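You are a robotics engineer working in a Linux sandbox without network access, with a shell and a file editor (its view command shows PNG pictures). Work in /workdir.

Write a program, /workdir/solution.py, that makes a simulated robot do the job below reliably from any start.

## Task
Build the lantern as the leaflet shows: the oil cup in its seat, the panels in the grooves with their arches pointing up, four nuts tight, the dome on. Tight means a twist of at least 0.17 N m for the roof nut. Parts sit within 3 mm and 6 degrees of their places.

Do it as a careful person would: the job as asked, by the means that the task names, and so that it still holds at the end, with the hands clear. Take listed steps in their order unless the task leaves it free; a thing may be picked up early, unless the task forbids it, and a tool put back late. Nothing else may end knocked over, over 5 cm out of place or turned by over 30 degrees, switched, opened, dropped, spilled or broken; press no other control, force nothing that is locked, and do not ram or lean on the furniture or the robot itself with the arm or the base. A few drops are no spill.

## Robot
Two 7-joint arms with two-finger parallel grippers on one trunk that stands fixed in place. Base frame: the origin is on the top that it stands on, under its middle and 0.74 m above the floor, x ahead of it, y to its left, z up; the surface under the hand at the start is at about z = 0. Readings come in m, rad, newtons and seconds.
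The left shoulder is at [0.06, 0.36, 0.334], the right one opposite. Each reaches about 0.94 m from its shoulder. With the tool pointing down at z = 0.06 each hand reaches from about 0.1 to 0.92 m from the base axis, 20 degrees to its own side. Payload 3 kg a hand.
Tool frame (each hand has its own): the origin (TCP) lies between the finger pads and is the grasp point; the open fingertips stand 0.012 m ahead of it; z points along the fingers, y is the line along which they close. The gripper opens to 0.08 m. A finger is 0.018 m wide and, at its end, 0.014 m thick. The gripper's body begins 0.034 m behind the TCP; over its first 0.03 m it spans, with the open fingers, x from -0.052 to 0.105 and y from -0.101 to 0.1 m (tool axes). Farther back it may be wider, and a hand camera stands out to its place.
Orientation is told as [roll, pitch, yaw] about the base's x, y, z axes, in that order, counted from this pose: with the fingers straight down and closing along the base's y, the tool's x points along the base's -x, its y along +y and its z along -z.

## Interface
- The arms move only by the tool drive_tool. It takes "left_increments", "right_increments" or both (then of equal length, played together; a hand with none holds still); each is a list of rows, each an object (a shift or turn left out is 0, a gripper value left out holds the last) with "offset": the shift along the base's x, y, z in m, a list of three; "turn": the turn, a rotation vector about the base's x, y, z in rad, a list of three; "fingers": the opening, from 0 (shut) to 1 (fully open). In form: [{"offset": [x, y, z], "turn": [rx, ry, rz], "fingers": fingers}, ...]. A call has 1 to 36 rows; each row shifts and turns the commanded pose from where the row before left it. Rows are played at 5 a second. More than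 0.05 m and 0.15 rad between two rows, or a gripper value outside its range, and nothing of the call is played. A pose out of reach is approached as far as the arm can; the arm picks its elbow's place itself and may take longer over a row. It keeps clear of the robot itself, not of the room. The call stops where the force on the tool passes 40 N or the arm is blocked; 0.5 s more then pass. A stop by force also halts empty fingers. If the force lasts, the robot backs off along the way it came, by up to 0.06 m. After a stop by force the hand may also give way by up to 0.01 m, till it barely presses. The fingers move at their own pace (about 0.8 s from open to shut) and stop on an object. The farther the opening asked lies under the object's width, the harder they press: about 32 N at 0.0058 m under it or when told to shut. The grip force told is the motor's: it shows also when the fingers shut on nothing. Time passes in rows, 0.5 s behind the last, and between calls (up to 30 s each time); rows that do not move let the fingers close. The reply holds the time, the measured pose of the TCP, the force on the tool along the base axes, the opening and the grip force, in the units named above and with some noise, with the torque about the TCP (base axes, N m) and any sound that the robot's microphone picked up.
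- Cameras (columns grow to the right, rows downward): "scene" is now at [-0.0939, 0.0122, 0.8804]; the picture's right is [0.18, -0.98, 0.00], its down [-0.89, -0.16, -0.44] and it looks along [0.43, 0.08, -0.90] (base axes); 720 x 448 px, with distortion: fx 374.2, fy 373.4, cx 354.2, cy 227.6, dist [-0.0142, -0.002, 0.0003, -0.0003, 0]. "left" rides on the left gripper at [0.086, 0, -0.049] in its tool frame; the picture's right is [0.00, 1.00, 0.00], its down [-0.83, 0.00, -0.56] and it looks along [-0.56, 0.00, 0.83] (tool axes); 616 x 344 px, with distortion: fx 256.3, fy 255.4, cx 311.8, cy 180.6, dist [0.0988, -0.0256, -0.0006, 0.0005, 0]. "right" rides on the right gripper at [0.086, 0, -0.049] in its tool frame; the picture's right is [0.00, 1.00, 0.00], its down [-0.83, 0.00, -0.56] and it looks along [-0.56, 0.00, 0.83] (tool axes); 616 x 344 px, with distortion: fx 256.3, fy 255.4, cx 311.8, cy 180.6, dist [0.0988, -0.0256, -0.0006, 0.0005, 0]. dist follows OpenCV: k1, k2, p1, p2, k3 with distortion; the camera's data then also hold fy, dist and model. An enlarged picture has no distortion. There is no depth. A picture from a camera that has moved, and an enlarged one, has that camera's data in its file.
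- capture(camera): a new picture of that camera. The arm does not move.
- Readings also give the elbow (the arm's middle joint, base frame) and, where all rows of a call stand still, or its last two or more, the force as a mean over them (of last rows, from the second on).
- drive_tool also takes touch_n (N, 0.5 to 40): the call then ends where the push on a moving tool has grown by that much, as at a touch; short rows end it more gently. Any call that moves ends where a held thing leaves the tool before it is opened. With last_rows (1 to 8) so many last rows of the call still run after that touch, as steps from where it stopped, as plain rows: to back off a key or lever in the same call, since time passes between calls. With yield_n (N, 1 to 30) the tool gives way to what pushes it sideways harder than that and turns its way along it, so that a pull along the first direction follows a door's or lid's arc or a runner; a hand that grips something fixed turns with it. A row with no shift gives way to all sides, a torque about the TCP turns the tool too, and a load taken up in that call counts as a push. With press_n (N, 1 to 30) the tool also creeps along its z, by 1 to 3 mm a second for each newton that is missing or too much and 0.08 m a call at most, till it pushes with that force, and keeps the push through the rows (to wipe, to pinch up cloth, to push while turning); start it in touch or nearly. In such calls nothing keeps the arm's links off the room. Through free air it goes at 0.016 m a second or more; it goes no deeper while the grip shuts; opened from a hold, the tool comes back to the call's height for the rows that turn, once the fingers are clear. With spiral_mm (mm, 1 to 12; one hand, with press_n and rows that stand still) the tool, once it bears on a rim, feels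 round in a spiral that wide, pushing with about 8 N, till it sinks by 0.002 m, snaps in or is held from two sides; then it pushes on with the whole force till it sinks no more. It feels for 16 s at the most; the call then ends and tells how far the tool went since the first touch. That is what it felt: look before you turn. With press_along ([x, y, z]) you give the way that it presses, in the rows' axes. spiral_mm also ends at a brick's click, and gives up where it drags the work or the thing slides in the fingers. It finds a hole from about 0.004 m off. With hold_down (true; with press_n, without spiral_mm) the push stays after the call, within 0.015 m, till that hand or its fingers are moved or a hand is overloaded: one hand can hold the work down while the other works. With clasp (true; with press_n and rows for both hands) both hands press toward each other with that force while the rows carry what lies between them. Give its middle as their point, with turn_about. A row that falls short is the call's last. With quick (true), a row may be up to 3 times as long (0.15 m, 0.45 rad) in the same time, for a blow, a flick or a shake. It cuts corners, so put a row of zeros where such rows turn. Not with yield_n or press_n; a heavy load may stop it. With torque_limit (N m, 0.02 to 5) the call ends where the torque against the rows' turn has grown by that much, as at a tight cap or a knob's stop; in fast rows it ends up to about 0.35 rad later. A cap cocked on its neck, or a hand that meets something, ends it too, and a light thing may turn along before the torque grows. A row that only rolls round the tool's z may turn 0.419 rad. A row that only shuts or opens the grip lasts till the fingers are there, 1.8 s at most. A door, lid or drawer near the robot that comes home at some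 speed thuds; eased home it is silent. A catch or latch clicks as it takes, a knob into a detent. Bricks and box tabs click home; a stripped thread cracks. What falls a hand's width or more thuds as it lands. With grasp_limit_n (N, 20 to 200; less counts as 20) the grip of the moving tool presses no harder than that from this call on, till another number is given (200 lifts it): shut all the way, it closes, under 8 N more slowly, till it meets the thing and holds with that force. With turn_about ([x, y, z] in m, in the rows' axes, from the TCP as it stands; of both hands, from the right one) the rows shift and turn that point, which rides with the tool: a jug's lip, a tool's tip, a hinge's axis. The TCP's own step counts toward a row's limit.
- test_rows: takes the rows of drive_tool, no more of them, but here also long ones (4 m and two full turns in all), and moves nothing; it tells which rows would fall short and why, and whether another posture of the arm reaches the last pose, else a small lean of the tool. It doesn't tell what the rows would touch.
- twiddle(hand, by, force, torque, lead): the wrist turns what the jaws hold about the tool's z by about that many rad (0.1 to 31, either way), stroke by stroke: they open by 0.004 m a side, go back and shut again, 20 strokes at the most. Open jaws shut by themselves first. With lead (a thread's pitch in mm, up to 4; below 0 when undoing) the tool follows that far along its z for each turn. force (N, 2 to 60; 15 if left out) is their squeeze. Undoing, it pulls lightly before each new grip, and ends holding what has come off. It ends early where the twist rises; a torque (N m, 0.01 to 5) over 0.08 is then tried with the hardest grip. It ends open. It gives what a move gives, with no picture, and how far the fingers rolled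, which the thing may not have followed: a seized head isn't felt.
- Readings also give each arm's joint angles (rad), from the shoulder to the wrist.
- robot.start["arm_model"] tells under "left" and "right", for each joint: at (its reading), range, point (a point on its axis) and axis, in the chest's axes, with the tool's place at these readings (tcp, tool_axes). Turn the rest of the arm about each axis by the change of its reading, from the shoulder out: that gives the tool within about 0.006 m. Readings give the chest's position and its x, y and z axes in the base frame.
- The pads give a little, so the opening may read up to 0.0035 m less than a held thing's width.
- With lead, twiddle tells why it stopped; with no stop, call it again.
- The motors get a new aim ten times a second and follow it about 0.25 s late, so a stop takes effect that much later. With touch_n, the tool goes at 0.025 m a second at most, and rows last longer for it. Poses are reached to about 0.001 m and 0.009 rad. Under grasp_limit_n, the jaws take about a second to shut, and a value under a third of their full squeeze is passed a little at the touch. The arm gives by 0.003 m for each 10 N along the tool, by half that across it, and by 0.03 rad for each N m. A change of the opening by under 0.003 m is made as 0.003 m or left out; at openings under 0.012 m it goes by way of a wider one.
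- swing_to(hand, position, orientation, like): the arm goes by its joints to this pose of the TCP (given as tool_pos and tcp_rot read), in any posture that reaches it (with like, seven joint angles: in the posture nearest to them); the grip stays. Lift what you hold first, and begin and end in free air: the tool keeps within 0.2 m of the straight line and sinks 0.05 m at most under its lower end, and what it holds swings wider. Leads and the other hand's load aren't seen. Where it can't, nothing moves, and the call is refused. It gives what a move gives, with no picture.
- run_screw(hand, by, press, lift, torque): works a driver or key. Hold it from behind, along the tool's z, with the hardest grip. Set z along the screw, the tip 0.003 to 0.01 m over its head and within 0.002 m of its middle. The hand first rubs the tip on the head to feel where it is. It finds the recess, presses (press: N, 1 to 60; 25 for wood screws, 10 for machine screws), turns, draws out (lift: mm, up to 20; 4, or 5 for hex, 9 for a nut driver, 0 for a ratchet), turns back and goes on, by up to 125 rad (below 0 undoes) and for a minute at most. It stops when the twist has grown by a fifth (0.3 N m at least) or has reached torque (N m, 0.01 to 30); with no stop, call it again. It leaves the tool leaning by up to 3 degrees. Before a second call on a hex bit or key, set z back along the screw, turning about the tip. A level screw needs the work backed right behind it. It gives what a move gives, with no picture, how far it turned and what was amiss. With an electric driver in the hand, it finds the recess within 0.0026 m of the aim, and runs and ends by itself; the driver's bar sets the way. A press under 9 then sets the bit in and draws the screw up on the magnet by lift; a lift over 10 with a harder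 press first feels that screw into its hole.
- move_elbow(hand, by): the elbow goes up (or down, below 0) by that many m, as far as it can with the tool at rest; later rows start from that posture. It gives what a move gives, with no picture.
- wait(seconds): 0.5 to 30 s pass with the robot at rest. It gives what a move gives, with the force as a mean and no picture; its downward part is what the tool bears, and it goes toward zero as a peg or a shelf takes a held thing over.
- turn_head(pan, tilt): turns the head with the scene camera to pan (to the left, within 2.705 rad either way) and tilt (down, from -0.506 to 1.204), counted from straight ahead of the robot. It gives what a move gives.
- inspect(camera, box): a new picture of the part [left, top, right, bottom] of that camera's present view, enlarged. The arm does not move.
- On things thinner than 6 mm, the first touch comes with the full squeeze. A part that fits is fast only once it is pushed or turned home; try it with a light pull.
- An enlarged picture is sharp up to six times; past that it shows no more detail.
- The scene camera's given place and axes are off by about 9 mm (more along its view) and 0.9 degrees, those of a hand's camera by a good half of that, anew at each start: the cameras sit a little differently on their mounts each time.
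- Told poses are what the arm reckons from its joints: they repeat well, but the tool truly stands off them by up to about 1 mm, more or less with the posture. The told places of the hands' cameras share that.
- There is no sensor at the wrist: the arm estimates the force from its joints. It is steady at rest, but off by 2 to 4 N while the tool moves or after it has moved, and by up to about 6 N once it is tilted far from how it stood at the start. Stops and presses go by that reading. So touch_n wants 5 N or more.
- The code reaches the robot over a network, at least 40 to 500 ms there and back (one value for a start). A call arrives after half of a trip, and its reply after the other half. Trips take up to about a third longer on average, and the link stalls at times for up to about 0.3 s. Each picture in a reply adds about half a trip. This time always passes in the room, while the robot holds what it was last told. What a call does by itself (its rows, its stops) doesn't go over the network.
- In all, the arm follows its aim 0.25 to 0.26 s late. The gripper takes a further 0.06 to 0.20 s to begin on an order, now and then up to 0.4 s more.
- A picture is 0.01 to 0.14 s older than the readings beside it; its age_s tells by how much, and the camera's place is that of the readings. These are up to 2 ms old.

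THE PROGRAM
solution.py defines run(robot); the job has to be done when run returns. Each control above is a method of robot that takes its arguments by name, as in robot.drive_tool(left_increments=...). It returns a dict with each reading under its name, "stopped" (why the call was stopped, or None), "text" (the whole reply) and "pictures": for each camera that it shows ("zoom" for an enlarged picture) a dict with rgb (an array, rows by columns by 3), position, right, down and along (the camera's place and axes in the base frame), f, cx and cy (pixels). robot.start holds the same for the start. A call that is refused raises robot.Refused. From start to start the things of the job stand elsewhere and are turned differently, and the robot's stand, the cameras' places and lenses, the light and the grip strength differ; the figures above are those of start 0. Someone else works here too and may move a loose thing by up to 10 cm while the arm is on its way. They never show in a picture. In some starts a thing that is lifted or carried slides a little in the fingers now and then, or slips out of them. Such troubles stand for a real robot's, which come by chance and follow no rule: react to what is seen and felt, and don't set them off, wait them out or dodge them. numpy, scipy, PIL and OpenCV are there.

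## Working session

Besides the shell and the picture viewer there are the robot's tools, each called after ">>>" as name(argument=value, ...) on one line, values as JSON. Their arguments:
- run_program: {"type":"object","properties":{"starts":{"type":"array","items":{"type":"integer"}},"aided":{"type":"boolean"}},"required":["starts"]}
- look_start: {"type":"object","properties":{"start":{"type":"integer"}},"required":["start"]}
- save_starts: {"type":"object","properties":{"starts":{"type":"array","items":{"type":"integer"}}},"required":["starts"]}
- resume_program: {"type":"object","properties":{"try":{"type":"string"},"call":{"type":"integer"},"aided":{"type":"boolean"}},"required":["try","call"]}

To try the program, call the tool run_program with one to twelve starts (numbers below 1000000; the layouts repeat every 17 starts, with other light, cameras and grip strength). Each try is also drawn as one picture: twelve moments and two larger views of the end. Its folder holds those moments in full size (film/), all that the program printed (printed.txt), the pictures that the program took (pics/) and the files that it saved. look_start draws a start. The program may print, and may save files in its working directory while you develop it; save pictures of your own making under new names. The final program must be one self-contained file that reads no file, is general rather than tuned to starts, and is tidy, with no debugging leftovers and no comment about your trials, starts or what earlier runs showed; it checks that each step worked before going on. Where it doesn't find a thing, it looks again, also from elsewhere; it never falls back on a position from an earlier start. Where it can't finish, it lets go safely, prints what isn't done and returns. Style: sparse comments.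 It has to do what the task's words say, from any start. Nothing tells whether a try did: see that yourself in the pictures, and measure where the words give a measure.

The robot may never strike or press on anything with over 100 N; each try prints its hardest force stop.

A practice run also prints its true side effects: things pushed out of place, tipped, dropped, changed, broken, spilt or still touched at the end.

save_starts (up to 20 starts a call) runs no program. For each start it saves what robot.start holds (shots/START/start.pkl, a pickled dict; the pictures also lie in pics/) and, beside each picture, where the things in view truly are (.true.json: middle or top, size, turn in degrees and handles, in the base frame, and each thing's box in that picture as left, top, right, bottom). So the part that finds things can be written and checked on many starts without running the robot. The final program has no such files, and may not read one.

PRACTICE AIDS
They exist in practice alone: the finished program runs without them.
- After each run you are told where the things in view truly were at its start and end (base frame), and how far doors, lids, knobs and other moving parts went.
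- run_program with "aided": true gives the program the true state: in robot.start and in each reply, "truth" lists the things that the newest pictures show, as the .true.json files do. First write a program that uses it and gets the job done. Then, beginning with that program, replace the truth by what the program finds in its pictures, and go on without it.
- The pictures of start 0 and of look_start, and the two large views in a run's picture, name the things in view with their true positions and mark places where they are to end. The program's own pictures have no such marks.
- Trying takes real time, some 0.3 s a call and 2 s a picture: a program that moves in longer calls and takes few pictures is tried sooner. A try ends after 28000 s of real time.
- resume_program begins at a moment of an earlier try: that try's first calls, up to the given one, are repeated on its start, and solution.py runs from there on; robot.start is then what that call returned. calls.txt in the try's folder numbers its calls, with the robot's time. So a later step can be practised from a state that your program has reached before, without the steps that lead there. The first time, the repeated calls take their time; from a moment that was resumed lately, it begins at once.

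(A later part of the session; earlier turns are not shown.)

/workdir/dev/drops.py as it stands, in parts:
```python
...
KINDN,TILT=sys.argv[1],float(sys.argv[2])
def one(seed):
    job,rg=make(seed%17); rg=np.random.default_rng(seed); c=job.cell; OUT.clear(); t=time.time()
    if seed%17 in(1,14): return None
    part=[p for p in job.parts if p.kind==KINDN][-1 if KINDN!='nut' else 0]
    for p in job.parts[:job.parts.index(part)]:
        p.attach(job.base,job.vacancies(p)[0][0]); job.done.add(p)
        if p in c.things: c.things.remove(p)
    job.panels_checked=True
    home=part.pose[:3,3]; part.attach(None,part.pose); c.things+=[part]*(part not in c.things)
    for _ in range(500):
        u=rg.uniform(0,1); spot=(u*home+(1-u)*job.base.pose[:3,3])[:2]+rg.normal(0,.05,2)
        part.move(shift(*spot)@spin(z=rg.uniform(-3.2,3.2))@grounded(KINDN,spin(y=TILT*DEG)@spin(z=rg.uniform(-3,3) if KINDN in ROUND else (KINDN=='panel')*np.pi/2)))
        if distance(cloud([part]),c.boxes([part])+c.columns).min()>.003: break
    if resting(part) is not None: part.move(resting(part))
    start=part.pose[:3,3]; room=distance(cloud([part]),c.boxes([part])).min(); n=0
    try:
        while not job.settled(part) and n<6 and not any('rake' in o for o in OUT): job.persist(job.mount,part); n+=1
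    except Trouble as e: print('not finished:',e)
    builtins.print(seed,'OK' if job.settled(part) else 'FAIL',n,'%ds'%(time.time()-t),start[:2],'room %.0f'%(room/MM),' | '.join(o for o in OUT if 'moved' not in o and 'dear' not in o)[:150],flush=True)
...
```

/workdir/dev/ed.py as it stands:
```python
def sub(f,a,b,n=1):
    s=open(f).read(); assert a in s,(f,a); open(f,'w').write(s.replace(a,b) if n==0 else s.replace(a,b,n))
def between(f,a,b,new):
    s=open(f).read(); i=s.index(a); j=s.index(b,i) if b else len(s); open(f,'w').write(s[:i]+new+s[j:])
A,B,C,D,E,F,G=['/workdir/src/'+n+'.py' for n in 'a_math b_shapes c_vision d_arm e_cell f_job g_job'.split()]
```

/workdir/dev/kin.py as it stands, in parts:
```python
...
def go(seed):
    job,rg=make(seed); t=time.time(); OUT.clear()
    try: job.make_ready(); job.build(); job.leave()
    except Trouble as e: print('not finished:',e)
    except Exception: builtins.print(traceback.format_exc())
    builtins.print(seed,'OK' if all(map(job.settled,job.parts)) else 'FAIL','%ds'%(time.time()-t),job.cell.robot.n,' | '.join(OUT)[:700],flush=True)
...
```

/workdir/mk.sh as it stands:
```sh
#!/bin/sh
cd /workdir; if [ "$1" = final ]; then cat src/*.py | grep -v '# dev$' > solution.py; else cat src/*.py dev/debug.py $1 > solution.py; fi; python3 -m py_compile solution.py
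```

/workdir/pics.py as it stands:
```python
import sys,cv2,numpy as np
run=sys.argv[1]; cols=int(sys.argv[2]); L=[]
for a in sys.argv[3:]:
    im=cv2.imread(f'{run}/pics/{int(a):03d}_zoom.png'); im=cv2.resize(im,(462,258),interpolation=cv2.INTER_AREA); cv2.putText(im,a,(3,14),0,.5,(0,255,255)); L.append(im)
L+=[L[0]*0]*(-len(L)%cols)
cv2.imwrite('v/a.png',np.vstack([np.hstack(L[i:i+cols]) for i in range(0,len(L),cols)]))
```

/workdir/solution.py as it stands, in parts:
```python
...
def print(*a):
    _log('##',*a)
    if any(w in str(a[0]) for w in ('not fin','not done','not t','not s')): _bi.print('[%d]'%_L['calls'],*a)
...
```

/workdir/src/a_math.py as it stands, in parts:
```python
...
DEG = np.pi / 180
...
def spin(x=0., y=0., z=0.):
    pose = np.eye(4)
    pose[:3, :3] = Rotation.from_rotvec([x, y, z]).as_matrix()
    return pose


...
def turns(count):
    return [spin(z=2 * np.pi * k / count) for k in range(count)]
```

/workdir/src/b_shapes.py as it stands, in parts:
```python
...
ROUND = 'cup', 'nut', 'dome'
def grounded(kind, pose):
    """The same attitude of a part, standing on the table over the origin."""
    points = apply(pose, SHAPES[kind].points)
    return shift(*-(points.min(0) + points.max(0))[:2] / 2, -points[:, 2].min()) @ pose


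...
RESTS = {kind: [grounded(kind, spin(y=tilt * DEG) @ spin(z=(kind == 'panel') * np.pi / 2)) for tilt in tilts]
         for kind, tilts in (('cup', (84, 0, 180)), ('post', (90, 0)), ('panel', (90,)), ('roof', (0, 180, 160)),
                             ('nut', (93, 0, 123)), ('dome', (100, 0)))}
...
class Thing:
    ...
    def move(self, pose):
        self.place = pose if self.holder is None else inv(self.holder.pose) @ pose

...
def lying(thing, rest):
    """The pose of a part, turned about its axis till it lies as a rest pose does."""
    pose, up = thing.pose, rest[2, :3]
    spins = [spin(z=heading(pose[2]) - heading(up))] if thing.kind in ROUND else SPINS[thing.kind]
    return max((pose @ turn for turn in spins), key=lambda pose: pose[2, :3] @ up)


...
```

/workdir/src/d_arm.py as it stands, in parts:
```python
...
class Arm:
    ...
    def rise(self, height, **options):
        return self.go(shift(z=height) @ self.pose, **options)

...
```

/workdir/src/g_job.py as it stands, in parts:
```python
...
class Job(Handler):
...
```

```bash
cd /workdir && cat > /tmp/e.py <<'E'
exec(open('/workdir/dev/ed.py').read())
sub(B,"(('cup', (84, 0, 180)),","(('cup', (56, 0, 180)),")
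E
python3 /tmp/e.py; for a in "cup 56" "cup 104" "cup 140" "cup 180"; do echo "== $a"; timeout 300 python3 dev/drops.py $a 0:17 > /tmp/o.txt 2>&1; grep -c OK /tmp/o.txt; grep -v ' OK ' /tmp/o.txt | head -4 | cut -c1-170; done; for a in "post 90" "panel 90"; do echo "== $a"; timeout 280 python3 dev/drops.py $a 0:17 > /tmp/o.txt 2>&1; grep -c OK /tmp/o.txt; grep -v ' OK ' /tmp/o.txt | head -6 | cut -c1-170; done
```

```text
== cup 56
14
0 FAIL 2 13s [ 0.48 -0.18] room 5 !rake cup [ 0.48 -0.18  0.01]
== cup 104
14
0 FAIL 2 12s [ 0.48 -0.18] room 6 !rake cup [ 0.48 -0.18  0.03]
== cup 140
7
0 FAIL 2 12s [ 0.45 -0.05] room 4 !rake cup [ 0.45 -0.05  0.03]
3 FAIL 1 6s [ 0.17 -0.01] room 55 !rake cup [ 0.17 -0.01  0.03]
4 FAIL 2 17s [ 0.32 -0.03] room 6 !rake cup [ 0.32 -0.03  0.03]
6 FAIL 2 12s [0.4  0.02] room 13 !rake cup [0.4  0.02 0.03]
== cup 180
15
== post 90
11
4 FAIL 2 10s [0.27 0.18] room 20 !rake post [0.27 0.18 0.01]
5 FAIL 2 11s [ 0.46 -0.02] room 4 !rake post [ 0.46 -0.02  0.01] | !clash roof rake hand 17 finger -5 arm 48 col 344 | !clash roof rake hand 16 finger -7 arm 47 col 344 |
6 FAIL 1 6s [0.47 0.42] room 23 !rake post [0.47 0.42 0.01]
13 FAIL 1 3s [0.14 0.56] room 112 !rake post [0.14 0.56 0.01] | !clash cup rake hand -1 finger -6 arm 48 col 48 | !clash cup g hand -1 finger -6 arm 51 col 51 | !clash cu
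== panel 90
9
3 FAIL 2 28s [0.15 0.02] room 21 trouble: the panel cannot be brought to its place as it is held | !rake panel [0.58 0.05 0.04]
5 FAIL 1 22s [0.38 0.11] room 42 trouble: the panel cannot be brought to its place as it is held | !rake panel [0.26 0.07 0.04]
8 FAIL 1 17s [0.46 0.16] room 15 trouble: the panel cannot be brought to its place as it is held | !rake panel [0.5  0.06 0.04]
10 FAIL 1 13s [0.58 0.09] room 3 trouble: the panel cannot be brought to its place as it is held | !rake panel [0.48 0.28 0.04]
12 FAIL 1 15s [0.41 0.16] room 15 trouble: the panel cannot be brought to its place as it is held | !rake panel [0.45 0.01 0.04]
15 FAIL 1 11s [0.58 0.24] room 47 trouble: the panel cannot be brought to its place as it is held | !rake panel [0.64 0.08 0.04]
```

```bash
cd /workdir && cat > /tmp/e.py <<'E'
exec(open('/workdir/dev/ed.py').read())
between(F,"        poses = [lying(thing, rest) if thing.kind in ROUND","            thing.move(pose)\n            if seats and",'''        if thing.kind == 'cup':
            # From upside down the hand can't turn it all the way: it tips onto its side when let go.
            seats += [(seat @ inv(rest) @ grounded('cup', spin(y=106 * DEG)), cost + 1) for seat, cost in seats]
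        poses = [lying(thing, rest) if thing.kind in ROUND else thing.pose]
        for pose in thing.pose @ turns(8) if thing.kind in ROUND and thing.pose[2, 2] < -0.95 else poses:
''')
E
python3 /tmp/e.py; for a in "cup 140" "cup 180"; do echo "== $a"; timeout 300 python3 dev/drops.py $a 0:17 > /tmp/o.txt 2>&1; grep -c OK /tmp/o.txt; grep -v ' OK ' /tmp/o.txt | head -4 | cut -c1-170; done; python3 dev/drops.py panel 90 5:6 -v | cut -c1-170;  python3 dev/drops.py panel 90 15:16 -v | cut -c1-170
```

```text
== cup 140
15
== cup 180
15
    approach panel right 4.00 tilt 28 [0.38 0.11 0.  ]
    !moved panel [0.38 0.11]
    trouble: the panel cannot be brought to its place as it is held
    !moved panel [0.38 0.11]
    !rake panel [0.26 0.07 0.04]
5 FAIL 1 25s [0.38 0.11] room 42 trouble: the panel cannot be brought to its place as it is held | !rake panel [0.26 0.07 0.04]
    approach panel left 4.33 tilt 28 [0.58 0.24 0.  ]
    !moved panel [0.58 0.24]
    trouble: the panel cannot be brought to its place as it is held
    !moved panel [0.58 0.24]
    !rake panel [0.64 0.08 0.04]
15 FAIL 1 19s [0.58 0.24] room 47 trouble: the panel cannot be brought to its place as it is held | !rake panel [0.64 0.08 0.04]
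```

```bash
cd /workdir && python3 - <<'E'
s=open('dev/drops.py').read()
s=s.replace("def one(seed):","""_reach=Job.reach
def reach(s,t,plan):
    _reach(s,t,plan)
    if plan.pinch.bite<0: plan.arm.rise(0.0024)
Job.reach=reach
def one(seed):""")
open('dev/drops.py','w').write(s)
E
timeout 560 python3 dev/drops.py panel 90 0:34 > /tmp/o.txt 2>&1; grep -c OK /tmp/o.txt; grep -v ' OK ' /tmp/o.txt | head -12 | cut -c1-170; grep -l "lay_down panel" runs/*/log.txt | wc -l;  grep -h "cannot be brought" runs/*/log.txt | sed 's/.*trouble//' | sort | uniq -c
```

```text
27
24 FAIL 2 17s [ 0.41 -0.15] room 29 !rake panel [ 0.41 -0.15  0.  ] | !clash nut rake hand 11 finger -5 arm 66 col 251 | !clash nut rake hand 11 finger -7 arm 66 col 251 
25 FAIL 1 6s [0.35 0.13] room 9 !rake panel [0.35 0.13 0.  ] | !clash cup rake hand -1 finger -5 arm 59 col 219 | !clash cup rake hand -3 finger -7 arm 58 col 219 | !clas
27 FAIL 1 6s [0.69 0.18] room 20 !rake panel [0.69 0.18 0.  ] | !clash cup rake hand -1 finger -5 arm 53 col 427 | !clash cup rake hand -3 finger -7 arm 53 col 427 | !cla
15
      6 : the nut cannot be brought to its place as it is held
     16 : the panel cannot be brought to its place as it is held
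      1 [784 1109s] ## the right hand stays where it is: the panel cannot be brought to its place as it is held
```

```bash
cd /workdir && grep -c "cannot be brought" runs/*/log.txt | grep -v ":0"; grep -c "lay_down panel" runs/*/log.txt | grep -v ":0" | tr '\n' ' ' | sed 's/runs\///g; s/\/log.txt//g'
```

```text
runs/023_start21/log.txt:7
runs/025_start3/log.txt:6
runs/034_start8/log.txt:9
runs/040_start64/log.txt:1
032_start5:14 033_start9:12 034_start0:1 034_start1:3 040_start64:1 047_start91:16 047_start92:2 047_start93:17 047_start94:3 047_start95:4 047_start97:26 047_start98:14 051_start98:2 052_start102:9 052_start103:5 
```

```bash
cd /workdir && cat > /tmp/e.py <<'E'
exec(open('/workdir/dev/ed.py').read())
between(F,"        poses = [lying(thing, rest) if thing.kind in ROUND else thing.pose]","            thing.move(pose)\n            if seats and",'''        # The seats fit one turn of a round part about its axis; upside down, any turn may be that one.
        poses = [thing.pose]
        if thing.kind in ROUND:
            poses = thing.pose @ turns(8) if thing.pose[2, 2] < -0.95 else [lying(thing, rest)]
        for pose in poses:
''')
E
python3 /tmp/e.py; ./mk.sh final; grep -n "def lay_down" -A27 solution.py; awk 'length>120' solution.py | wc -l; python3 dev/kin.py 13 0 | cut -c1-200
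```

```text
1493:    def lay_down(self, thing, limit):
1494-        """Lays a part in a roomy place, turned so that a tilted hand can take it on from there."""
1495-        rest, pinch = LYING[thing.kind], (MOVING if thing.kind in ROUND else MOUNTING)[thing.kind][-1]
1496-        grasps = pinch.grasps(rest, [])[0]
1497-        grasps = grasps[(tilt_of(grasps) < STEEPEST) & (np.abs((rest @ grasps)[:, 2, 1]) < 0.01)]
1498-        seats, later = self.table_seats(thing, rest, 6), np.inf
1499-        for arm in self.cell.arms:
1500-            costs = self.placings(arm, thing, pinch, grasps, seats)[0]
1501-            if thing.kind == 'panel':
1502-                costs += 0.3 * self.placings(arm, thing, pinch, grasps, *self.vacancies(thing)[1:])[0].min(1)[:, None]
1503-            later = np.minimum(later, costs.min(0))
1504-        seats = [(seat, cost) for (seat, _), cost in zip(seats, later) if np.isfinite(cost)]
1505-        if thing.kind == 'cup':
1506-            # From upside down the hand can't turn it all the way: it tips onto its side when let go.
1507-            seats += [(seat @ inv(rest) @ grounded('cup', spin(y=106 * DEG)), cost + 1) for seat, cost in seats]
1508-        # The seats fit one turn of a round part about its axis; upside down, any turn may be that one.
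1509-        poses = [thing.pose]
1510-        if thing.kind in ROUND:
1511-            poses = thing.pose @ turns(8) if thing.pose[2, 2] < -0.95 else [lying(thing, rest)]
1512-        for pose in poses:
1513-            thing.move(pose)
1514-            if seats and self.shift_to(thing, MOVING[thing.kind], seats, rest, limit):
1515-                return True
1516-        return False
1517-
1518-    def fetch(self, thing, limit):
1519-        """Takes a part any way round and puts it in a roomy place."""
1520-        return self.shift_to(thing, [ANYHOW], self.table_seats(thing, grounded(thing.kind, thing.pose)), None, limit)
0
0 OK 85s 462 !moved nut [0.26 0.01] | !anyhow | !moved nut [ 0.48 -0.21]
13 OK 87s 440 !moved nut [0.26 0.2 ]
```

>>> run_program(starts=[212,213,214,215,216,217,218,219,220,221,222,223])

```text
start 212: the program ran to its end; ended at 1603 s after 840 calls; force stops 0; side effects: none; picture: runs/059_start212/film.png
truly, at the start (base frame, m): lantern base middle [0.354, 0.011, 0.009], turned -28.0 degrees; lantern roof middle [0.596, -0.147, 0.009], turned 100.0 degrees; grooved post middle [0.212, 0.265, 0.064], turned -120.0 degrees; pierced panel middle [0.344, 0.226, 0.052], turned -94.0 degrees; grooved post middle [0.186, 0.221, 0.064], turned -120.0 degrees; pierced panel middle [0.384, 0.223, 0.052], turned -94.0 degrees; grooved post middle [0.16, 0.176, 0.064], turned -120.0 degrees; pierced panel middle [0.424, 0.221, 0.052], turned -94.0 degrees; grooved post middle [0.134, 0.131, 0.064], turned -120.0 degrees; pierced panel middle [0.463, 0.218, 0.052], turned -94.0 degrees; lantern dome middle [0.279, -0.246, 0.039], turned 98.0 degrees; roof nut middle [0.383, -0.407, 0.012], turned -91.0 degrees; roof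 nut middle [0.367, -0.463, 0.012], turned -60.0 degrees; roof nut middle [0.193, -0.229, 0.012], turned -176.0 degrees; roof nut middle [0.485, -0.141, 0.012], turned -72.0 degrees; lantern leaflet middle [0.547, -0.489, 0.133], turned -83.0 degrees
truly, at the end (base frame, m): lantern base middle [0.354, 0.011, 0.009], turned -28.0 degrees; lantern roof middle [0.354, 0.01, 0.114], turned 153.0 degrees; pierced panel middle [0.335, -0.025, 0.059], turned -28.0 degrees; grooved post middle [0.337, 0.065, 0.06], turned -119.0 degrees; pierced panel middle [0.318, 0.03, 0.059], turned -118.0 degrees; grooved post middle [0.298, -0.006, 0.06], turned -32.0 degrees; grooved post middle [0.371, -0.045, 0.06], turned 59.0 degrees; lantern dome middle [0.355, 0.01, 0.155], turned -94.0 degrees; roof nut middle [0.409, 0.027, 0.125], turned -61.0 degrees; roof nut middle [0.337, 0.065, 0.126], turned 90.0 degrees; roof nut middle [0.371, -0.045, 0.125], turned -20.0 degrees; roof nut middle [0.298, -0.006, 0.126], turned -5.0 degrees
trouble: the nut is not where it was

start 213: the program ran to its end; ended at 3080 s after 1536 calls; force stops 0; side effects: none; picture: runs/059_start213/film.png
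truly, at the start (base frame, m): lantern base middle [0.421, 0.089, 0.009], turned 27.0 degrees; oil cup middle [0.565, -0.041, 0.013], turned -167.0 degrees; lantern roof middle [0.202, 0.027, 0.009], turned 130.0 degrees; grooved post middle [0.286, 0.325, 0.064], turned -106.0 degrees; pierced panel middle [0.394, 0.272, 0.052], turned -86.0 degrees; grooved post middle [0.271, 0.275, 0.064], turned -106.0 degrees; pierced panel middle [0.434, 0.275, 0.052], turned -86.0 degrees; grooved post middle [0.257, 0.225, 0.064], turned -106.0 degrees; pierced panel middle [0.474, 0.278, 0.052], turned -86.0 degrees; grooved post middle [0.243, 0.175, 0.064], turned -106.0 degrees; pierced panel middle [0.514, 0.281, 0.052], turned -86.0 degrees; lantern dome middle [0.243, -0.24, 0.039], turned -162.0 degrees; roof nut middle [0.417, -0.174, 0.012], turned -174.0 degrees; roof nut middle [0.381, -0.125, 0.012], turned -166.0 degrees; roof nut middle [0.319, -0.314, 0.012], turned -119.0 degrees; roof nut middle [0.326, -0.419, 0.012], turned -106.0 degrees
truly, at the end (base frame, m): lantern base middle [0.414, 0.071, 0.009], turned 47.0 degrees; oil cup middle [0.414, 0.07, 0.026], turned 89.0 degrees; lantern roof middle [0.414, 0.071, 0.114], turned 138.0 degrees; grooved post middle [0.472, 0.073, 0.06], turned 133.0 degrees; pierced panel middle [0.386, 0.041, 0.059], turned 138.0 degrees; grooved post middle [0.416, 0.014, 0.06], turned 43.0 degrees; pierced panel middle [0.384, 0.099, 0.059], turned 48.0 degrees; grooved post middle [0.413, 0.129, 0.06], turned -137.0 degrees; pierced panel middle [0.442, 0.101, 0.059], turned -43.0 degrees; grooved post middle [0.357, 0.069, 0.06], turned -46.0 degrees; pierced panel middle [0.444, 0.043, 0.059], turned -132.0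 degrees; lantern dome middle [0.414, 0.071, 0.155], turned 110.0 degrees; roof nut middle [0.417, 0.014, 0.126], turned 24.0 degrees; roof nut middle [0.413, 0.129, 0.125], turned -168.0 degrees; roof nut middle [0.357, 0.069, 0.125], turned 64.0 degrees; roof nut middle [0.472, 0.073, 0.126], turned -100.0 degrees
trouble: the hand met something on its way down to the nut
trouble: stopped in row 3 (right hand): the held thing left the tool; the commanded pose is now the measured one
trouble: stopped (right hand): the held thing left the tool; the commanded pose is now the measured one
trouble: stopped in row 1 (left hand): the held thing left the tool; the commanded pose is now the measured one
trouble: the post stands off the place that was planned for
trouble: the panel does not go into its place
trouble: the panel does not go into its place
trouble: the panel does not go into its place
trouble: the panel does not go into its place
trouble: the post stands off the place that was planned for
trouble: the panel does not go into its place
trouble: the panel does not go into its place
trouble: the panel does not go into its place
trouble: the panel does not go into its place
trouble: the dome is not where it was

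start 214: the program ran to its end; ended at 1526 s after 757 calls; force stops 0; side effects: none; picture: runs/059_start214/film.png
truly, at the start (base frame, m): lantern base middle [0.363, 0.016, 0.009], turned -177.0 degrees; oil cup middle [0.202, 0.068, 0.013], turned 43.0 degrees; lantern roof middle [0.507, 0.01, 0.009], turned -89.0 degrees; grooved post middle [0.285, 0.341, 0.064], turned -108.0 degrees; pierced panel middle [0.474, 0.167, 0.052], turned -102.0 degrees; grooved post middle [0.269, 0.291, 0.064], turned -108.0 degrees; pierced panel middle [0.514, 0.159, 0.052], turned -102.0 degrees; grooved post middle [0.253, 0.242, 0.064], turned -108.0 degrees; pierced panel middle [0.553, 0.15, 0.052], turned -102.0 degrees; grooved post middle [0.238, 0.192, 0.064], turned -108.0 degrees; pierced panel middle [0.592, 0.142, 0.052], turned -102.0 degrees; lantern dome middle [0.409, -0.154, 0.039], turned -68.0 degrees; roof nut middle [0.274, -0.389, 0.012], turned -132.0 degrees; roof nut middle [0.305, -0.188, 0.012], turned -21.0 degrees; roof nut middle [0.205, -0.048, 0.012], turned -147.0 degrees; roof nut middle [0.45, -0.232, 0.012], turned -90.0 degrees
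truly, at the end (base frame, m): lantern base middle [0.362, 0.016, 0.009], turned -178.0 degrees; lantern roof middle [0.362, 0.016, 0.114], turned -178.0 degrees; grooved post middle [0.402, 0.058, 0.06], turned 179.0 degrees; pierced panel middle [0.361, 0.057, 0.059], turned -178.0 degrees; grooved post middle [0.404, -0.024, 0.06], turned 88.0 degrees; pierced panel middle [0.403, 0.017, 0.059], turned -88.0 degrees; grooved post middle [0.32, 0.055, 0.06], turned -91.0 degrees; pierced panel middle [0.321, 0.014, 0.059], turned -88.0 degrees; grooved post middle [0.322, -0.026, 0.06], turned -2.0 degrees; pierced panel middle [0.363, -0.025, 0.059], turned 2.0 degrees; lantern dome middle [0.361, 0.015, 0.155], turned 26.0 degrees; roof nut middle [0.404, -0.024, 0.126], turned 166.0 degrees; roof nut middle [0.32, 0.055, 0.126], turned 144.0 degrees; roof nut middle [0.402, 0.058, 0.125], turned -156.0 degrees; roof nut middle [0.322, -0.026, 0.126], turned 167.0 degrees
trouble: stopped (left hand): the held thing left the tool; the commanded pose is now the measured one

start 215: the program ran to its end; ended at 1354 s after 687 calls; force stops 0; side effects: none; picture: runs/059_start215/film.png
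truly, at the start (base frame, m): lantern base middle [0.45, 0.021, 0.009], turned -126.0 degrees; oil cup middle [0.26, -0.09, 0.013], turned -122.0 degrees; lantern roof middle [0.464, -0.188, 0.009], turned -85.0 degrees; grooved post middle [0.249, 0.3, 0.064], turned -125.0 degrees; pierced panel middle [0.375, 0.223, 0.052], turned -107.0 degrees; grooved post middle [0.219, 0.258, 0.064], turned -125.0 degrees; pierced panel middle [0.413, 0.212, 0.052], turned -107.0 degrees; grooved post middle [0.19, 0.215, 0.064], turned -125.0 degrees; pierced panel middle [0.451, 0.2, 0.052], turned -107.0 degrees; grooved post middle [0.16, 0.172, 0.064], turned -125.0 degrees; pierced panel middle [0.49, 0.188, 0.052], turned -107.0 degrees; lantern dome middle [0.355, -0.403, 0.039], turned 165.0 degrees; roof nut middle [0.211, -0.325, 0.012], turned 178.0 degrees; roof nut middle [0.312, -0.186, 0.012], turned -77.0 degrees; roof nut middle [0.348, -0.278, 0.012], turned 53.0 degrees; roof nut middle [0.166, -0.064, 0.012], turned -168.0 degrees
truly, at the end (base frame, m): lantern base middle [0.449, 0.021, 0.009], turned -127.0 degrees; lantern roof middle [0.449, 0.021, 0.114], turned -36.0 degrees; grooved post middle [0.458, -0.037, 0.06], turned 49.0 degrees; grooved post middle [0.441, 0.078, 0.06], turned -130.0 degrees; pierced panel middle [0.483, -0.004, 0.059], turned -126.0 degrees; grooved post middle [0.392, 0.012, 0.06], turned -39.0 degrees; pierced panel middle [0.417, 0.045, 0.059], turned -125.0 degrees; grooved post middle [0.507, 0.029, 0.06], turned 140.0 degrees; pierced panel middle [0.425, -0.013, 0.059], turned -36.0 degrees; lantern dome middle [0.449, 0.02, 0.155], turned 39.0 degrees; roof nut middle [0.441, 0.078, 0.125], turned 151.0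 degrees; roof nut middle [0.458, -0.037, 0.126], turned 79.0 degrees; roof nut middle [0.393, 0.012, 0.126], turned 133.0 degrees; roof nut middle [0.507, 0.029, 0.125], turned 114.0 degrees

start 216: the program ran to its end; ended at 1512 s after 704 calls; force stops 0; side effects: none; picture: runs/059_start216/film.png
truly, at the start (base frame, m): lantern base middle [0.29, 0.02, 0.009], turned -161.0 degrees; oil cup middle [0.455, -0.103, 0.013], turned 20.0 degrees; lantern roof middle [0.295, -0.197, 0.009], turned -91.0 degrees; grooved post middle [0.233, 0.319, 0.064], turned -94.0 degrees; pierced panel middle [0.409, 0.232, 0.052], turned -86.0 degrees; grooved post middle [0.229, 0.267, 0.064], turned -94.0 degrees; pierced panel middle [0.449, 0.234, 0.052], turned -86.0 degrees; grooved post middle [0.226, 0.215, 0.064], turned -94.0 degrees; pierced panel middle [0.488, 0.237, 0.052], turned -86.0 degrees; grooved post middle [0.222, 0.163, 0.064], turned -94.0 degrees; pierced panel middle [0.528, 0.239, 0.052], turned -86.0 degrees; lantern dome middle [0.312, -0.366, 0.039], turned -36.0 degrees; roof nut middle [0.397, -0.292, 0.012], turned -127.0 degrees; roof nut middle [0.444, -0.194, 0.012], turned 118.0 degrees; roof nut middle [0.34, -0.416, 0.012], turned -99.0 degrees; roof nut middle [0.452, -0.329, 0.012], turned -81.0 degrees
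truly, at the end (base frame, m): lantern base middle [0.289, 0.021, 0.009], turned -161.0 degrees; lantern roof middle [0.289, 0.021, 0.114], turned 20.0 degrees; grooved post middle [0.237, 0.046, 0.06], turned -74.0 degrees; pierced panel middle [0.251, 0.007, 0.059], turned -70.0 degrees; grooved post middle [0.341, -0.004, 0.06], turned 106.0 degrees; pierced panel middle [0.275, 0.059, 0.059], turned -160.0 degrees; grooved post middle [0.314, 0.073, 0.06], turned -164.0 degrees; pierced panel middle [0.303, -0.018, 0.059], turned -160.0 degrees; grooved post middle [0.265, -0.032, 0.06], turned 16.0 degrees; pierced panel middle [0.328, 0.034, 0.059], turned -70.0 degrees; lantern dome middle [0.29, 0.021, 0.155], turned 44.0 degrees; roof nut middle [0.237, 0.046, 0.126], turned -158.0 degrees; roof nut middle [0.314, 0.073, 0.125], turned -13.0 degrees; roof nut middle [0.341, -0.004, 0.125], turned 25.0 degrees; roof nut middle [0.265, -0.032, 0.126], turned 117.0 degrees

start 217: the program ran to its end; ended at 1708 s after 688 calls; force stops 0; side effects: none; picture: runs/059_start217/film.png
truly, at the start (base frame, m): lantern base middle [0.359, 0.181, 0.009], turned -32.0 degrees; oil cup middle [0.479, 0.23, 0.013], turned 138.0 degrees; lantern roof middle [0.364, -0.06, 0.009], turned 153.0 degrees; grooved post middle [0.283, 0.5, 0.064], turned -85.0 degrees; pierced panel middle [0.507, 0.423, 0.052], turned -67.0 degrees; grooved post middle [0.287, 0.448, 0.064], turned -85.0 degrees; pierced panel middle [0.544, 0.438, 0.052], turned -67.0 degrees; grooved post middle [0.291, 0.396, 0.064], turned -85.0 degrees; pierced panel middle [0.581, 0.454, 0.052], turned -67.0 degrees; grooved post middle [0.295, 0.344, 0.064],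 turned -85.0 degrees; pierced panel middle [0.618, 0.469, 0.052], turned -67.0 degrees; lantern dome middle [0.425, -0.213, 0.039], turned -88.0 degrees; roof nut middle [0.17, 0.121, 0.012], turned 11.0 degrees; roof nut middle [0.164, -0.047, 0.012], turned 74.0 degrees; roof nut middle [0.564, 0.21, 0.012], turned -165.0 degrees; roof nut middle [0.241, 0.2, 0.012], turned 162.0 degrees
truly, at the end (base frame, m): lantern base middle [0.359, 0.181, 0.009], turned -32.0 degrees; oil cup middle [0.36, 0.181, 0.026], turned -165.0 degrees; lantern roof middle [0.36, 0.181, 0.114], turned 58.0 degrees; grooved post middle [0.347, 0.238, 0.06], turned -126.0 degrees; pierced panel middle [0.325, 0.203, 0.059], turned -121.0 degrees; pierced panel middle [0.338, 0.146, 0.059], turned 149.0 degrees; grooved post middle [0.372, 0.124, 0.06], turned 54.0 degrees; pierced panel middle [0.381, 0.216, 0.059], turned 148.0 degrees; grooved post middle [0.303, 0.168, 0.06], turned -35.0 degrees; pierced panel middle [0.394, 0.159, 0.059], turned -122.0 degrees; lantern dome middle [0.36, 0.18, 0.155], turned -165.0 degrees; roof nut middle [0.303, 0.168, 0.125], turned 95.0 degrees; roof nut middle [0.416, 0.193, 0.125], turned 34.0 degrees; roof nut middle [0.347, 0.238, 0.126], turned -152.0 degrees; roof nut middle [0.372, 0.124, 0.125], turned 22.0 degrees
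trouble: the nut is not where it was

start 218: the program ran to its end; ended at 1327 s after 647 calls; force stops 0; side effects: none; picture: runs/059_start218/film.png
truly, at the start (base frame, m): lantern base middle [0.183, -0.181, 0.009], turned -144.0 degrees; oil cup middle [0.434, -0.272, 0.013], turned 2.0 degrees; lantern roof middle [0.479, -0.1, 0.009], turned -152.0 degrees; grooved post middle [0.142, 0.188, 0.064], turned -78.0 degrees; pierced panel middle [0.486, 0.052, 0.052], turned -90.0 degrees; grooved post middle [0.153, 0.137, 0.064], turned -78.0 degrees; pierced panel middle [0.526, 0.052, 0.052], turned -90.0 degrees; grooved post middle [0.164, 0.086, 0.064], turned -78.0 degrees; pierced panel middle [0.566, 0.052, 0.052], turned -90.0 degrees; grooved post middle [0.175, 0.036, 0.064], turned -78.0 degrees; pierced panel middle [0.606, 0.051, 0.052], turned -90.0 degrees; lantern dome middle [0.478, -0.358, 0.039], turned 13.0 degrees; roof nut middle [0.641, -0.202, 0.012], turned 175.0 degrees; roof nut middle [0.354, -0.248, 0.012], turned 54.0 degrees; roof nut middle [0.343, -0.165, 0.012], turned 12.0 degrees; roof nut middle [0.334, -0.51, 0.012], turned 137.0 degrees
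truly, at the end (base frame, m): lantern base middle [0.28, -0.099, 0.009], turned -150.0 degrees; lantern roof middle [0.279, -0.098, 0.114], turned -60.0 degrees; grooved post middle [0.224, -0.083, 0.06], turned -64.0 degrees; grooved post middle [0.295, -0.043, 0.06], turned -154.0 degrees; pierced panel middle [0.3, -0.134, 0.059], turned 30.0 degrees; grooved post middle [0.265, -0.155, 0.06], turned 28.0 degrees; pierced panel middle [0.26, -0.063, 0.059], turned 31.0 degrees; grooved post middle [0.335, -0.114, 0.06], turned 117.0 degrees; pierced panel middle [0.244, -0.119, 0.059], turned 121.0 degrees; lantern dome middle [0.28, -0.098, 0.155], turned 13.0 degrees; roof nut middle [0.266, -0.155, 0.126], turned 115.0 degrees; roof nut middle [0.223, -0.083, 0.126], turned 128.0 degrees; roof nut middle [0.295, -0.043, 0.125], turned 99.0 degrees; roof nut middle [0.335, -0.114, 0.126], turned 40.0 degrees

start 219: the program ran to its end; ended at 1613 s after 762 calls; force stops 0; side effects: none; picture: runs/059_start219/film.png
truly, at the start (base frame, m): lantern base middle [0.293, 0.132, 0.009], turned 10.0 degrees; oil cup middle [0.248, -0.086, 0.013], turned 48.0 degrees; lantern roof middle [0.435, -0.057, 0.009], turned 77.0 degrees; grooved post middle [0.273, 0.396, 0.064], turned -101.0 degrees; pierced panel middle [0.461, 0.39, 0.052], turned -98.0 degrees; grooved post middle [0.263, 0.345, 0.064], turned -101.0 degrees; pierced panel middle [0.501, 0.384, 0.052], turned -98.0 degrees; grooved post middle [0.253, 0.294, 0.064], turned -101.0 degrees; pierced panel middle [0.541, 0.379, 0.052], turned -98.0 degrees; grooved post middle [0.243, 0.243, 0.064], turned -101.0 degrees; pierced panel middle [0.58, 0.373, 0.052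], turned -98.0 degrees; lantern dome middle [0.415, -0.308, 0.039], turned 165.0 degrees; roof nut middle [0.329, -0.168, 0.012], turned 11.0 degrees; roof nut middle [0.399, -0.205, 0.012], turned -77.0 degrees; roof nut middle [0.433, 0.16, 0.012], turned 38.0 degrees; roof nut middle [0.474, -0.234, 0.012], turned 74.0 degrees
truly, at the end (base frame, m): lantern base middle [0.292, 0.133, 0.009], turned 11.0 degrees; lantern roof middle [0.291, 0.133, 0.114], turned -168.0 degrees; pierced panel middle [0.284, 0.173, 0.059], turned -168.0 degrees; pierced panel middle [0.252, 0.125, 0.059], turned 102.0 degrees; grooved post middle [0.243, 0.165, 0.06], turned -82.0 degrees; pierced panel middle [0.332, 0.141, 0.059], turned 102.0 degrees; grooved post middle [0.26, 0.084, 0.06], turned 9.0 degrees; pierced panel middle [0.3, 0.093, 0.059], turned 13.0 degrees; lantern dome middle [0.291, 0.133, 0.155], turned 177.0 degrees; roof nut middle [0.324, 0.181, 0.125], turned -65.0 degrees; roof nut middle [0.243, 0.165, 0.125], turned -141.0 degrees; roof nut middle [0.339, 0.101, 0.126], turned -114.0 degrees; roof nut middle [0.26, 0.084, 0.126], turned -167.0 degrees
trouble: stopped (left hand): the held thing left the tool; the commanded pose is now the measured one
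trouble: stopped (left hand): the held thing left the tool; the commanded pose is now the measured one
trouble: the nut is not where it was

start 220: the program ran to its end; ended at 1508 s after 743 calls; force stops 0; side effects: none; picture: runs/059_start220/film.png
truly, at the start (base frame, m): lantern base middle [0.353, 0.045, 0.009], turned 124.0 degrees; oil cup middle [0.407, -0.168, 0.013], turned -78.0 degrees; lantern roof middle [0.538, -0.058, 0.009], turned 65.0 degrees; grooved post middle [0.239, 0.421, 0.064], turned -98.0 degrees; pierced panel middle [0.329, 0.231, 0.052], turned -108.0 degrees; grooved post middle [0.232, 0.37, 0.064], turned -98.0 degrees; pierced panel middle [0.367, 0.219, 0.052], turned -108.0 degrees; grooved post middle [0.225, 0.318, 0.064], turned -98.0 degrees; pierced panel middle [0.406, 0.207, 0.052], turned -108.0 degrees; grooved post middle [0.218, 0.267, 0.064], turned -98.0 degrees; pierced panel middle [0.444, 0.194, 0.052], turned -108.0 degrees; lantern dome middle [0.288, -0.184, 0.039], turned 146.0 degrees; roof nut middle [0.214, 0.012, 0.012], turned -11.0 degrees; roof nut middle [0.215, -0.039, 0.012], turned 172.0 degrees; roof nut middle [0.261, -0.349, 0.012], turned 117.0 degrees; roof nut middle [0.384, -0.225, 0.012], turned 160.0 degrees
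truly, at the end (base frame, m): lantern base middle [0.349, 0.044, 0.009], turned 122.0 degrees; lantern roof middle [0.349, 0.044, 0.114], turned -147.0 degrees; grooved post middle [0.362, 0.101, 0.06], turned -152.0 degrees; grooved post middle [0.405, 0.031, 0.06], turned 119.0 degrees; pierced panel middle [0.327, 0.079, 0.059], turned 32.0 degrees; grooved post middle [0.292, 0.057, 0.06], turned -61.0 degrees; pierced panel middle [0.371, 0.009, 0.059], turned -147.0 degrees; grooved post middle [0.336, -0.012, 0.06], turned 29.0 degrees; pierced panel middle [0.314, 0.022, 0.059], turned -56.0 degrees; lantern dome middle [0.349, 0.044, 0.155], turned 119.0 degrees; roof nut middle [0.362, 0.101, 0.126], turned 106.0 degrees; roof nut middle [0.405, 0.031, 0.125], turned 41.0 degrees; roof nut middle [0.337, -0.012, 0.126], turned -92.0 degrees; roof nut middle [0.291, 0.056, 0.126], turned -11.0 degrees
trouble: stopped (left hand): the held thing left the tool; the commanded pose is now the measured one
trouble: the nut cannot be brought to its place as it is held

start 221: the program ran to its end; ended at 1606 s after 725 calls; force stops 0; side effects: none; picture: runs/059_start221/film.png
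truly, at the start (base frame, m): lantern base middle [0.436, 0.186, 0.009], turned 117.0 degrees; oil cup middle [0.473, -0.128, 0.013], turned -3.0 degrees; lantern roof middle [0.437, 0.024, 0.009], turned -157.0 degrees; grooved post middle [0.251, 0.398, 0.064], turned -89.0 degrees; pierced panel middle [0.318, 0.419, 0.052], turned -90.0 degrees; grooved post middle [0.252, 0.346, 0.064], turned -89.0 degrees; pierced panel middle [0.358, 0.419, 0.052], turned -90.0 degrees; grooved post middle [0.252, 0.294, 0.064], turned -89.0 degrees; pierced panel middle [0.398, 0.419, 0.052], turned -90.0 degrees; grooved post middle [0.253, 0.242, 0.064], turned -89.0 degrees; pierced panel middle [0.438, 0.42, 0.052], turned -90.0 degrees; lantern dome middle [0.366, -0.313, 0.039], turned 72.0 degrees; roof nut middle [0.26, -0.088, 0.012], turned -47.0 degrees; roof nut middle [0.474, -0.229, 0.012], turned -112.0 degrees; roof nut middle [0.173, -0.201, 0.012], turned 14.0 degrees; roof nut middle [0.239, 0.006, 0.012], turned -176.0 degrees
truly, at the end (base frame, m): lantern base middle [0.436, 0.186, 0.009], turned 118.0 degrees; lantern roof middle [0.436, 0.186, 0.114], turned 118.0 degrees; pierced panel middle [0.455, 0.149, 0.059], turned 29.0 degrees; grooved post middle [0.38, 0.203, 0.06], turned -66.0 degrees; pierced panel middle [0.4, 0.166, 0.059], turned -61.0 degrees; grooved post middle [0.491, 0.168, 0.06], turned 116.0 degrees; pierced panel middle [0.417, 0.222, 0.059], turned -152.0 degrees; grooved post middle [0.419, 0.13, 0.06], turned 25.0 degrees; pierced panel middle [0.472, 0.205, 0.059], turned -63.0 degrees; lantern dome middle [0.437, 0.185, 0.155], turned -156.0 degrees; roof nut middle [0.491, 0.169, 0.126], turned 171.0 degrees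; roof nut middle [0.38, 0.203, 0.125], turned 34.0 degrees; roof nut middle [0.453, 0.241, 0.125], turned 6.0 degrees; roof nut middle [0.419, 0.131, 0.126], turned -48.0 degrees
trouble: the nut has slipped in the fingers
trouble: stopped in row 2 (left hand): the held thing left the tool; the commanded pose is now the measured one

start 222: the program ran to its end; ended at 1454 s after 716 calls; force stops 0; side effects: none; picture: runs/059_start222/film.png
truly, at the start (base frame, m): lantern base middle [0.611, 0.323, 0.009], turned -41.0 degrees; oil cup middle [0.39, 0.227, 0.013], turned 31.0 degrees; lantern roof middle [0.424, 0.047, 0.009], turned -91.0 degrees; pierced panel middle [0.325, 0.388, 0.052], turned -58.0 degrees; pierced panel middle [0.359, 0.409, 0.052], turned -58.0 degrees; pierced panel middle [0.393, 0.43, 0.052], turned -58.0 degrees; pierced panel middle [0.427, 0.451, 0.052], turned -58.0 degrees; lantern dome middle [0.5, 0.173, 0.039], turned -172.0 degrees; roof nut middle [0.46, -0.103, 0.012], turned -175.0 degrees; roof nut middle [0.274, 0.168, 0.012], turned 99.0 degrees; roof nut middle [0.22, 0.192, 0.012], turned 13.0 degrees; roof nut middle [0.087, 0.101, 0.012], turned -175.0 degrees; panel rack middle [0.374, 0.419, 0.011], turned -58.0 degrees; lantern leaflet middle [0.622, -0.238, 0.133], turned -92.0 degrees
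truly, at the end (base frame, m): lantern base middle [0.55, 0.296, 0.009], turned -37.0 degrees; oil cup middle [0.55, 0.296, 0.026], turned 39.0 degrees; lantern roof middle [0.55, 0.295, 0.114], turned 143.0 degrees; grooved post middle [0.542, 0.353, 0.06], turned -131.0 degrees; pierced panel middle [0.517, 0.32, 0.059], turned -127.0 degrees; grooved post middle [0.607, 0.303, 0.06], turned 139.0 degrees; pierced panel middle [0.582, 0.271, 0.059], turned -127.0 degrees; grooved post middle [0.558, 0.238, 0.06], turned 49.0 degrees; pierced panel middle [0.575, 0.328, 0.059], turned -37.0 degrees; grooved post middle [0.493, 0.288, 0.06], turned -40.0 degrees; pierced panel middle [0.525, 0.263, 0.059], turned -37.0 degrees; lantern dome middle [0.55, 0.294, 0.155], turned 106.0 degrees; roof nut middle [0.542, 0.353, 0.126], turned 114.0 degrees; roof nut middle [0.607, 0.303, 0.125], turned 143.0 degrees; roof nut middle [0.493, 0.288, 0.126], turned 108.0 degrees; roof nut middle [0.558, 0.238, 0.125], turned -94.0 degrees
trouble: the roof is not where it was

start 223: the program ran to its end; ended at 1363 s after 700 calls; force stops 0; side effects: none; picture: runs/059_start223/film.png
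truly, at the start (base frame, m): lantern base middle [0.37, 0.021, 0.009], turned -120.0 degrees; oil cup middle [0.232, 0.004, 0.013], turned -139.0 degrees; lantern roof middle [0.147, -0.131, 0.009], turned 147.0 degrees; grooved post middle [0.207, 0.276, 0.064], turned -87.0 degrees; pierced panel middle [0.399, 0.226, 0.052], turned -101.0 degrees; grooved post middle [0.21, 0.224, 0.064], turned -87.0 degrees; pierced panel middle [0.438, 0.219, 0.052], turned -101.0 degrees; grooved post middle [0.213, 0.172, 0.064], turned -87.0 degrees; pierced panel middle [0.478, 0.211, 0.052], turned -101.0 degrees; grooved post middle [0.215, 0.12, 0.064], turned -87.0 degrees; pierced panel middle [0.517, 0.203, 0.052], turned -101.0 degrees; lantern dome middle [0.261, -0.355, 0.039], turned 115.0 degrees; roof nut middle [0.439, -0.155, 0.012], turned -175.0 degrees; roof nut middle [0.375, -0.227, 0.012], turned 148.0 degrees; roof nut middle [0.25, -0.445, 0.012], turned -139.0 degrees; roof nut middle [0.259, -0.171, 0.012], turned -44.0 degrees
truly, at the end (base frame, m): lantern base middle [0.37, 0.021, 0.009], turned -120.0 degrees; lantern roof middle [0.37, 0.021, 0.114], turned 61.0 degrees; grooved post middle [0.354, 0.077, 0.06], turned -121.0 degrees; grooved post middle [0.385, -0.035, 0.06], turned 57.0 degrees; pierced panel middle [0.406, 0.001, 0.059], turned -119.0 degrees; grooved post middle [0.426, 0.036, 0.06], turned 147.0 degrees; pierced panel middle [0.334, 0.041, 0.059], turned -118.0 degrees; grooved post middle [0.315, 0.006, 0.06], turned -33.0 degrees; pierced panel middle [0.35, -0.015, 0.059], turned -29.0 degrees; lantern dome middle [0.37, 0.021, 0.155], turned 102.0 degrees; roof nut middle [0.315, 0.005, 0.126], turned 172.0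 degrees; roof nut middle [0.385, -0.034, 0.125], turned 102.0 degrees; roof nut middle [0.426, 0.036, 0.125], turned 23.0 degrees; roof nut middle [0.354, 0.077, 0.126], turned 73.0 degrees
```

```bash
cd /workdir && cp solution.py solution_059.py && ls runs/059_start212 runs/059_start212/film | tr '\n' ' '; python3 -c "
import cv2,glob
for f in sorted(glob.glob('runs/059_start212/film/*'))[-3:]: print(f,cv2.imread(f).shape)"; ls *.py *.sh | tr '\n' ' '
```

```text
runs/059_start212: calls.txt film film.png pics printed.txt solution.py  runs/059_start212/film: 00_0s.png 01_60s.png 02_99s.png 03_174s.png 04_263s.png 05_371s.png 06_512s.png 07_704s.png 08_946s.png 09_1171s.png 10_1386s.png 11_1603s.png runs/059_start212/film/09_1171s.png (400, 640, 3)
runs/059_start212/film/10_1386s.png (400, 640, 3)
runs/059_start212/film/11_1603s.png (400, 640, 3)
held.py lg.sh mk.sh mont.py pics.py pk.py resume.sh show.py slips.py solution.py solution_059.py sum.sh sum2.sh v.sh 
```

View /workdir/runs/059_start213/film.png

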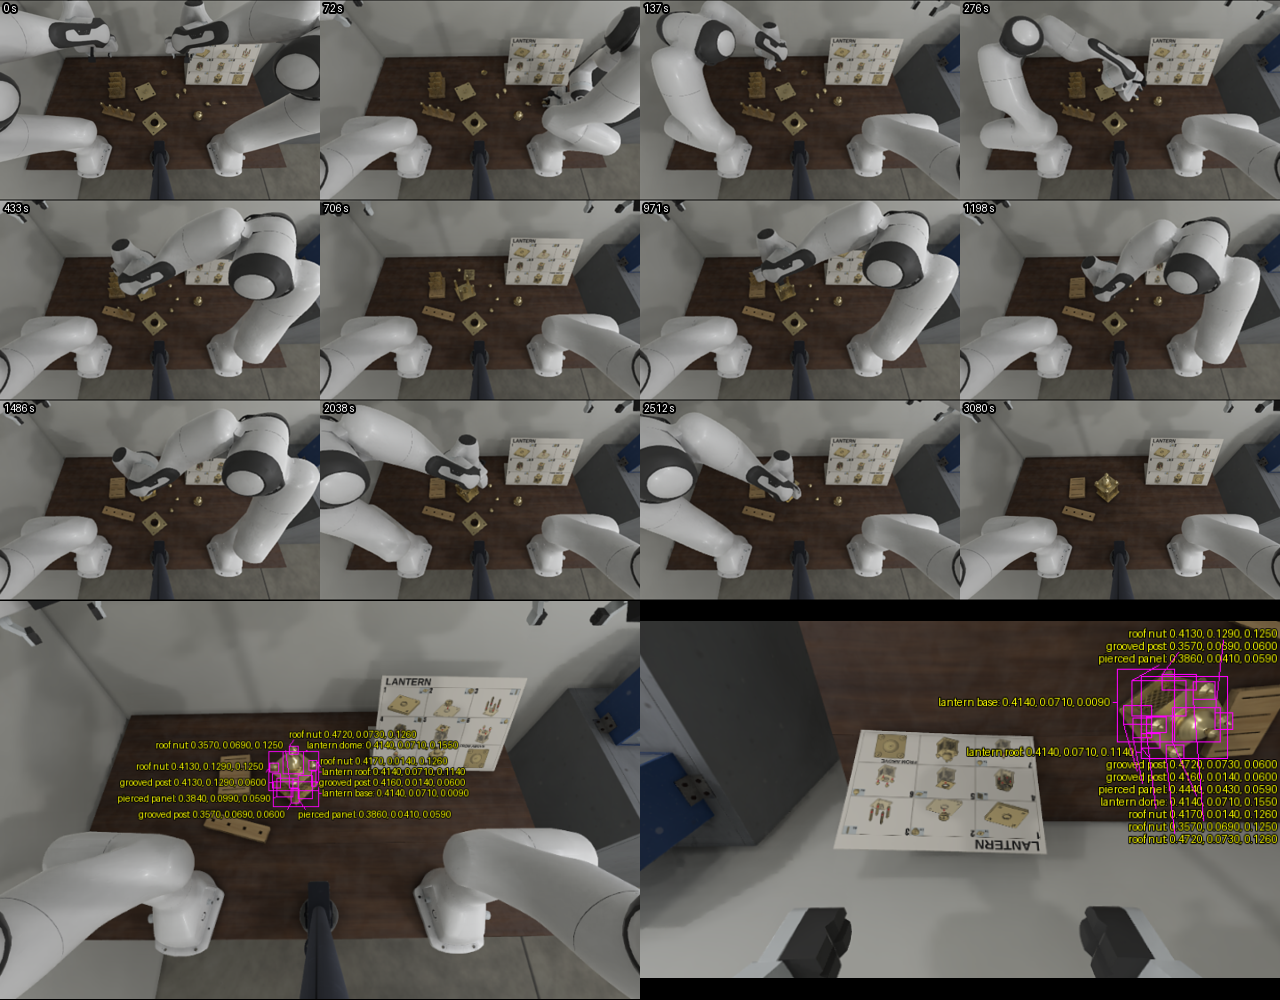

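```bash
cd /workdir && ls runs/059_start213/pics | grep zoom.png | sed 's/_zoom.png//' | sort -n | awk '$1>330 && $1<1250' | tr '\n' ' '; echo; grep -n "" runs/059_start213/calls.txt | awk '$2>500 && $2<2000 && NR%60==0 {printf "%s:%s ", NR, $2}'
```

```text
335 338 339 347 350 352 369 372 375 377 380 382 384 389 391 410 413 416 418 421 423 425 429 431 445 448 451 454 457 459 461 468 470 479 484 487 489 499 502 503 512 514 520 535 554 570 589 591 601 604 605 615 617 619 628 631 632 641 647 649 658 661 662 671 674 676 678 684 687 690 692 695 697 699 702 704 706 710 712 714 717 719 721 725 727 736 739 740 747 748 758 759 774 777 778 788 789 800 801 816 819 820 830 831 842 843 858 861 862 872 873 883 884 908 911 914 916 919 921 923 929 932 941 944 945 954 955 964 966 971 987 1005 1021 1039 1041 1043 1047 1050 1053 1055 1058 1060 1062 1065 1067 1069 1073 1075 1077 1080 1082 1084 1086 1088 1096 1099 1100 1109 1110 1119 1120 1132 1135 1136 1145 1146 1155 1156 1168 1171 1172 1181 1182 1191 1192 1204 1207 1208 1217 1218 1227 1228 1247 
360:608.0 420:745.1 480:842.5 540:946.4 600:1033.7 660:1147.4 720:1292.0 780:1403.6 840:1496.1 900:1616.7 960:1729.5 1020:1867.5 1080:1964.8 
```

```bash
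cd /workdir && python3 pics.py runs/059_start213 4 350 352 380 384 425 459 487 489 499 503 512 520 632 662 702 706 736 740 748 759 945 955 964 966
```

```text
(no output)
```

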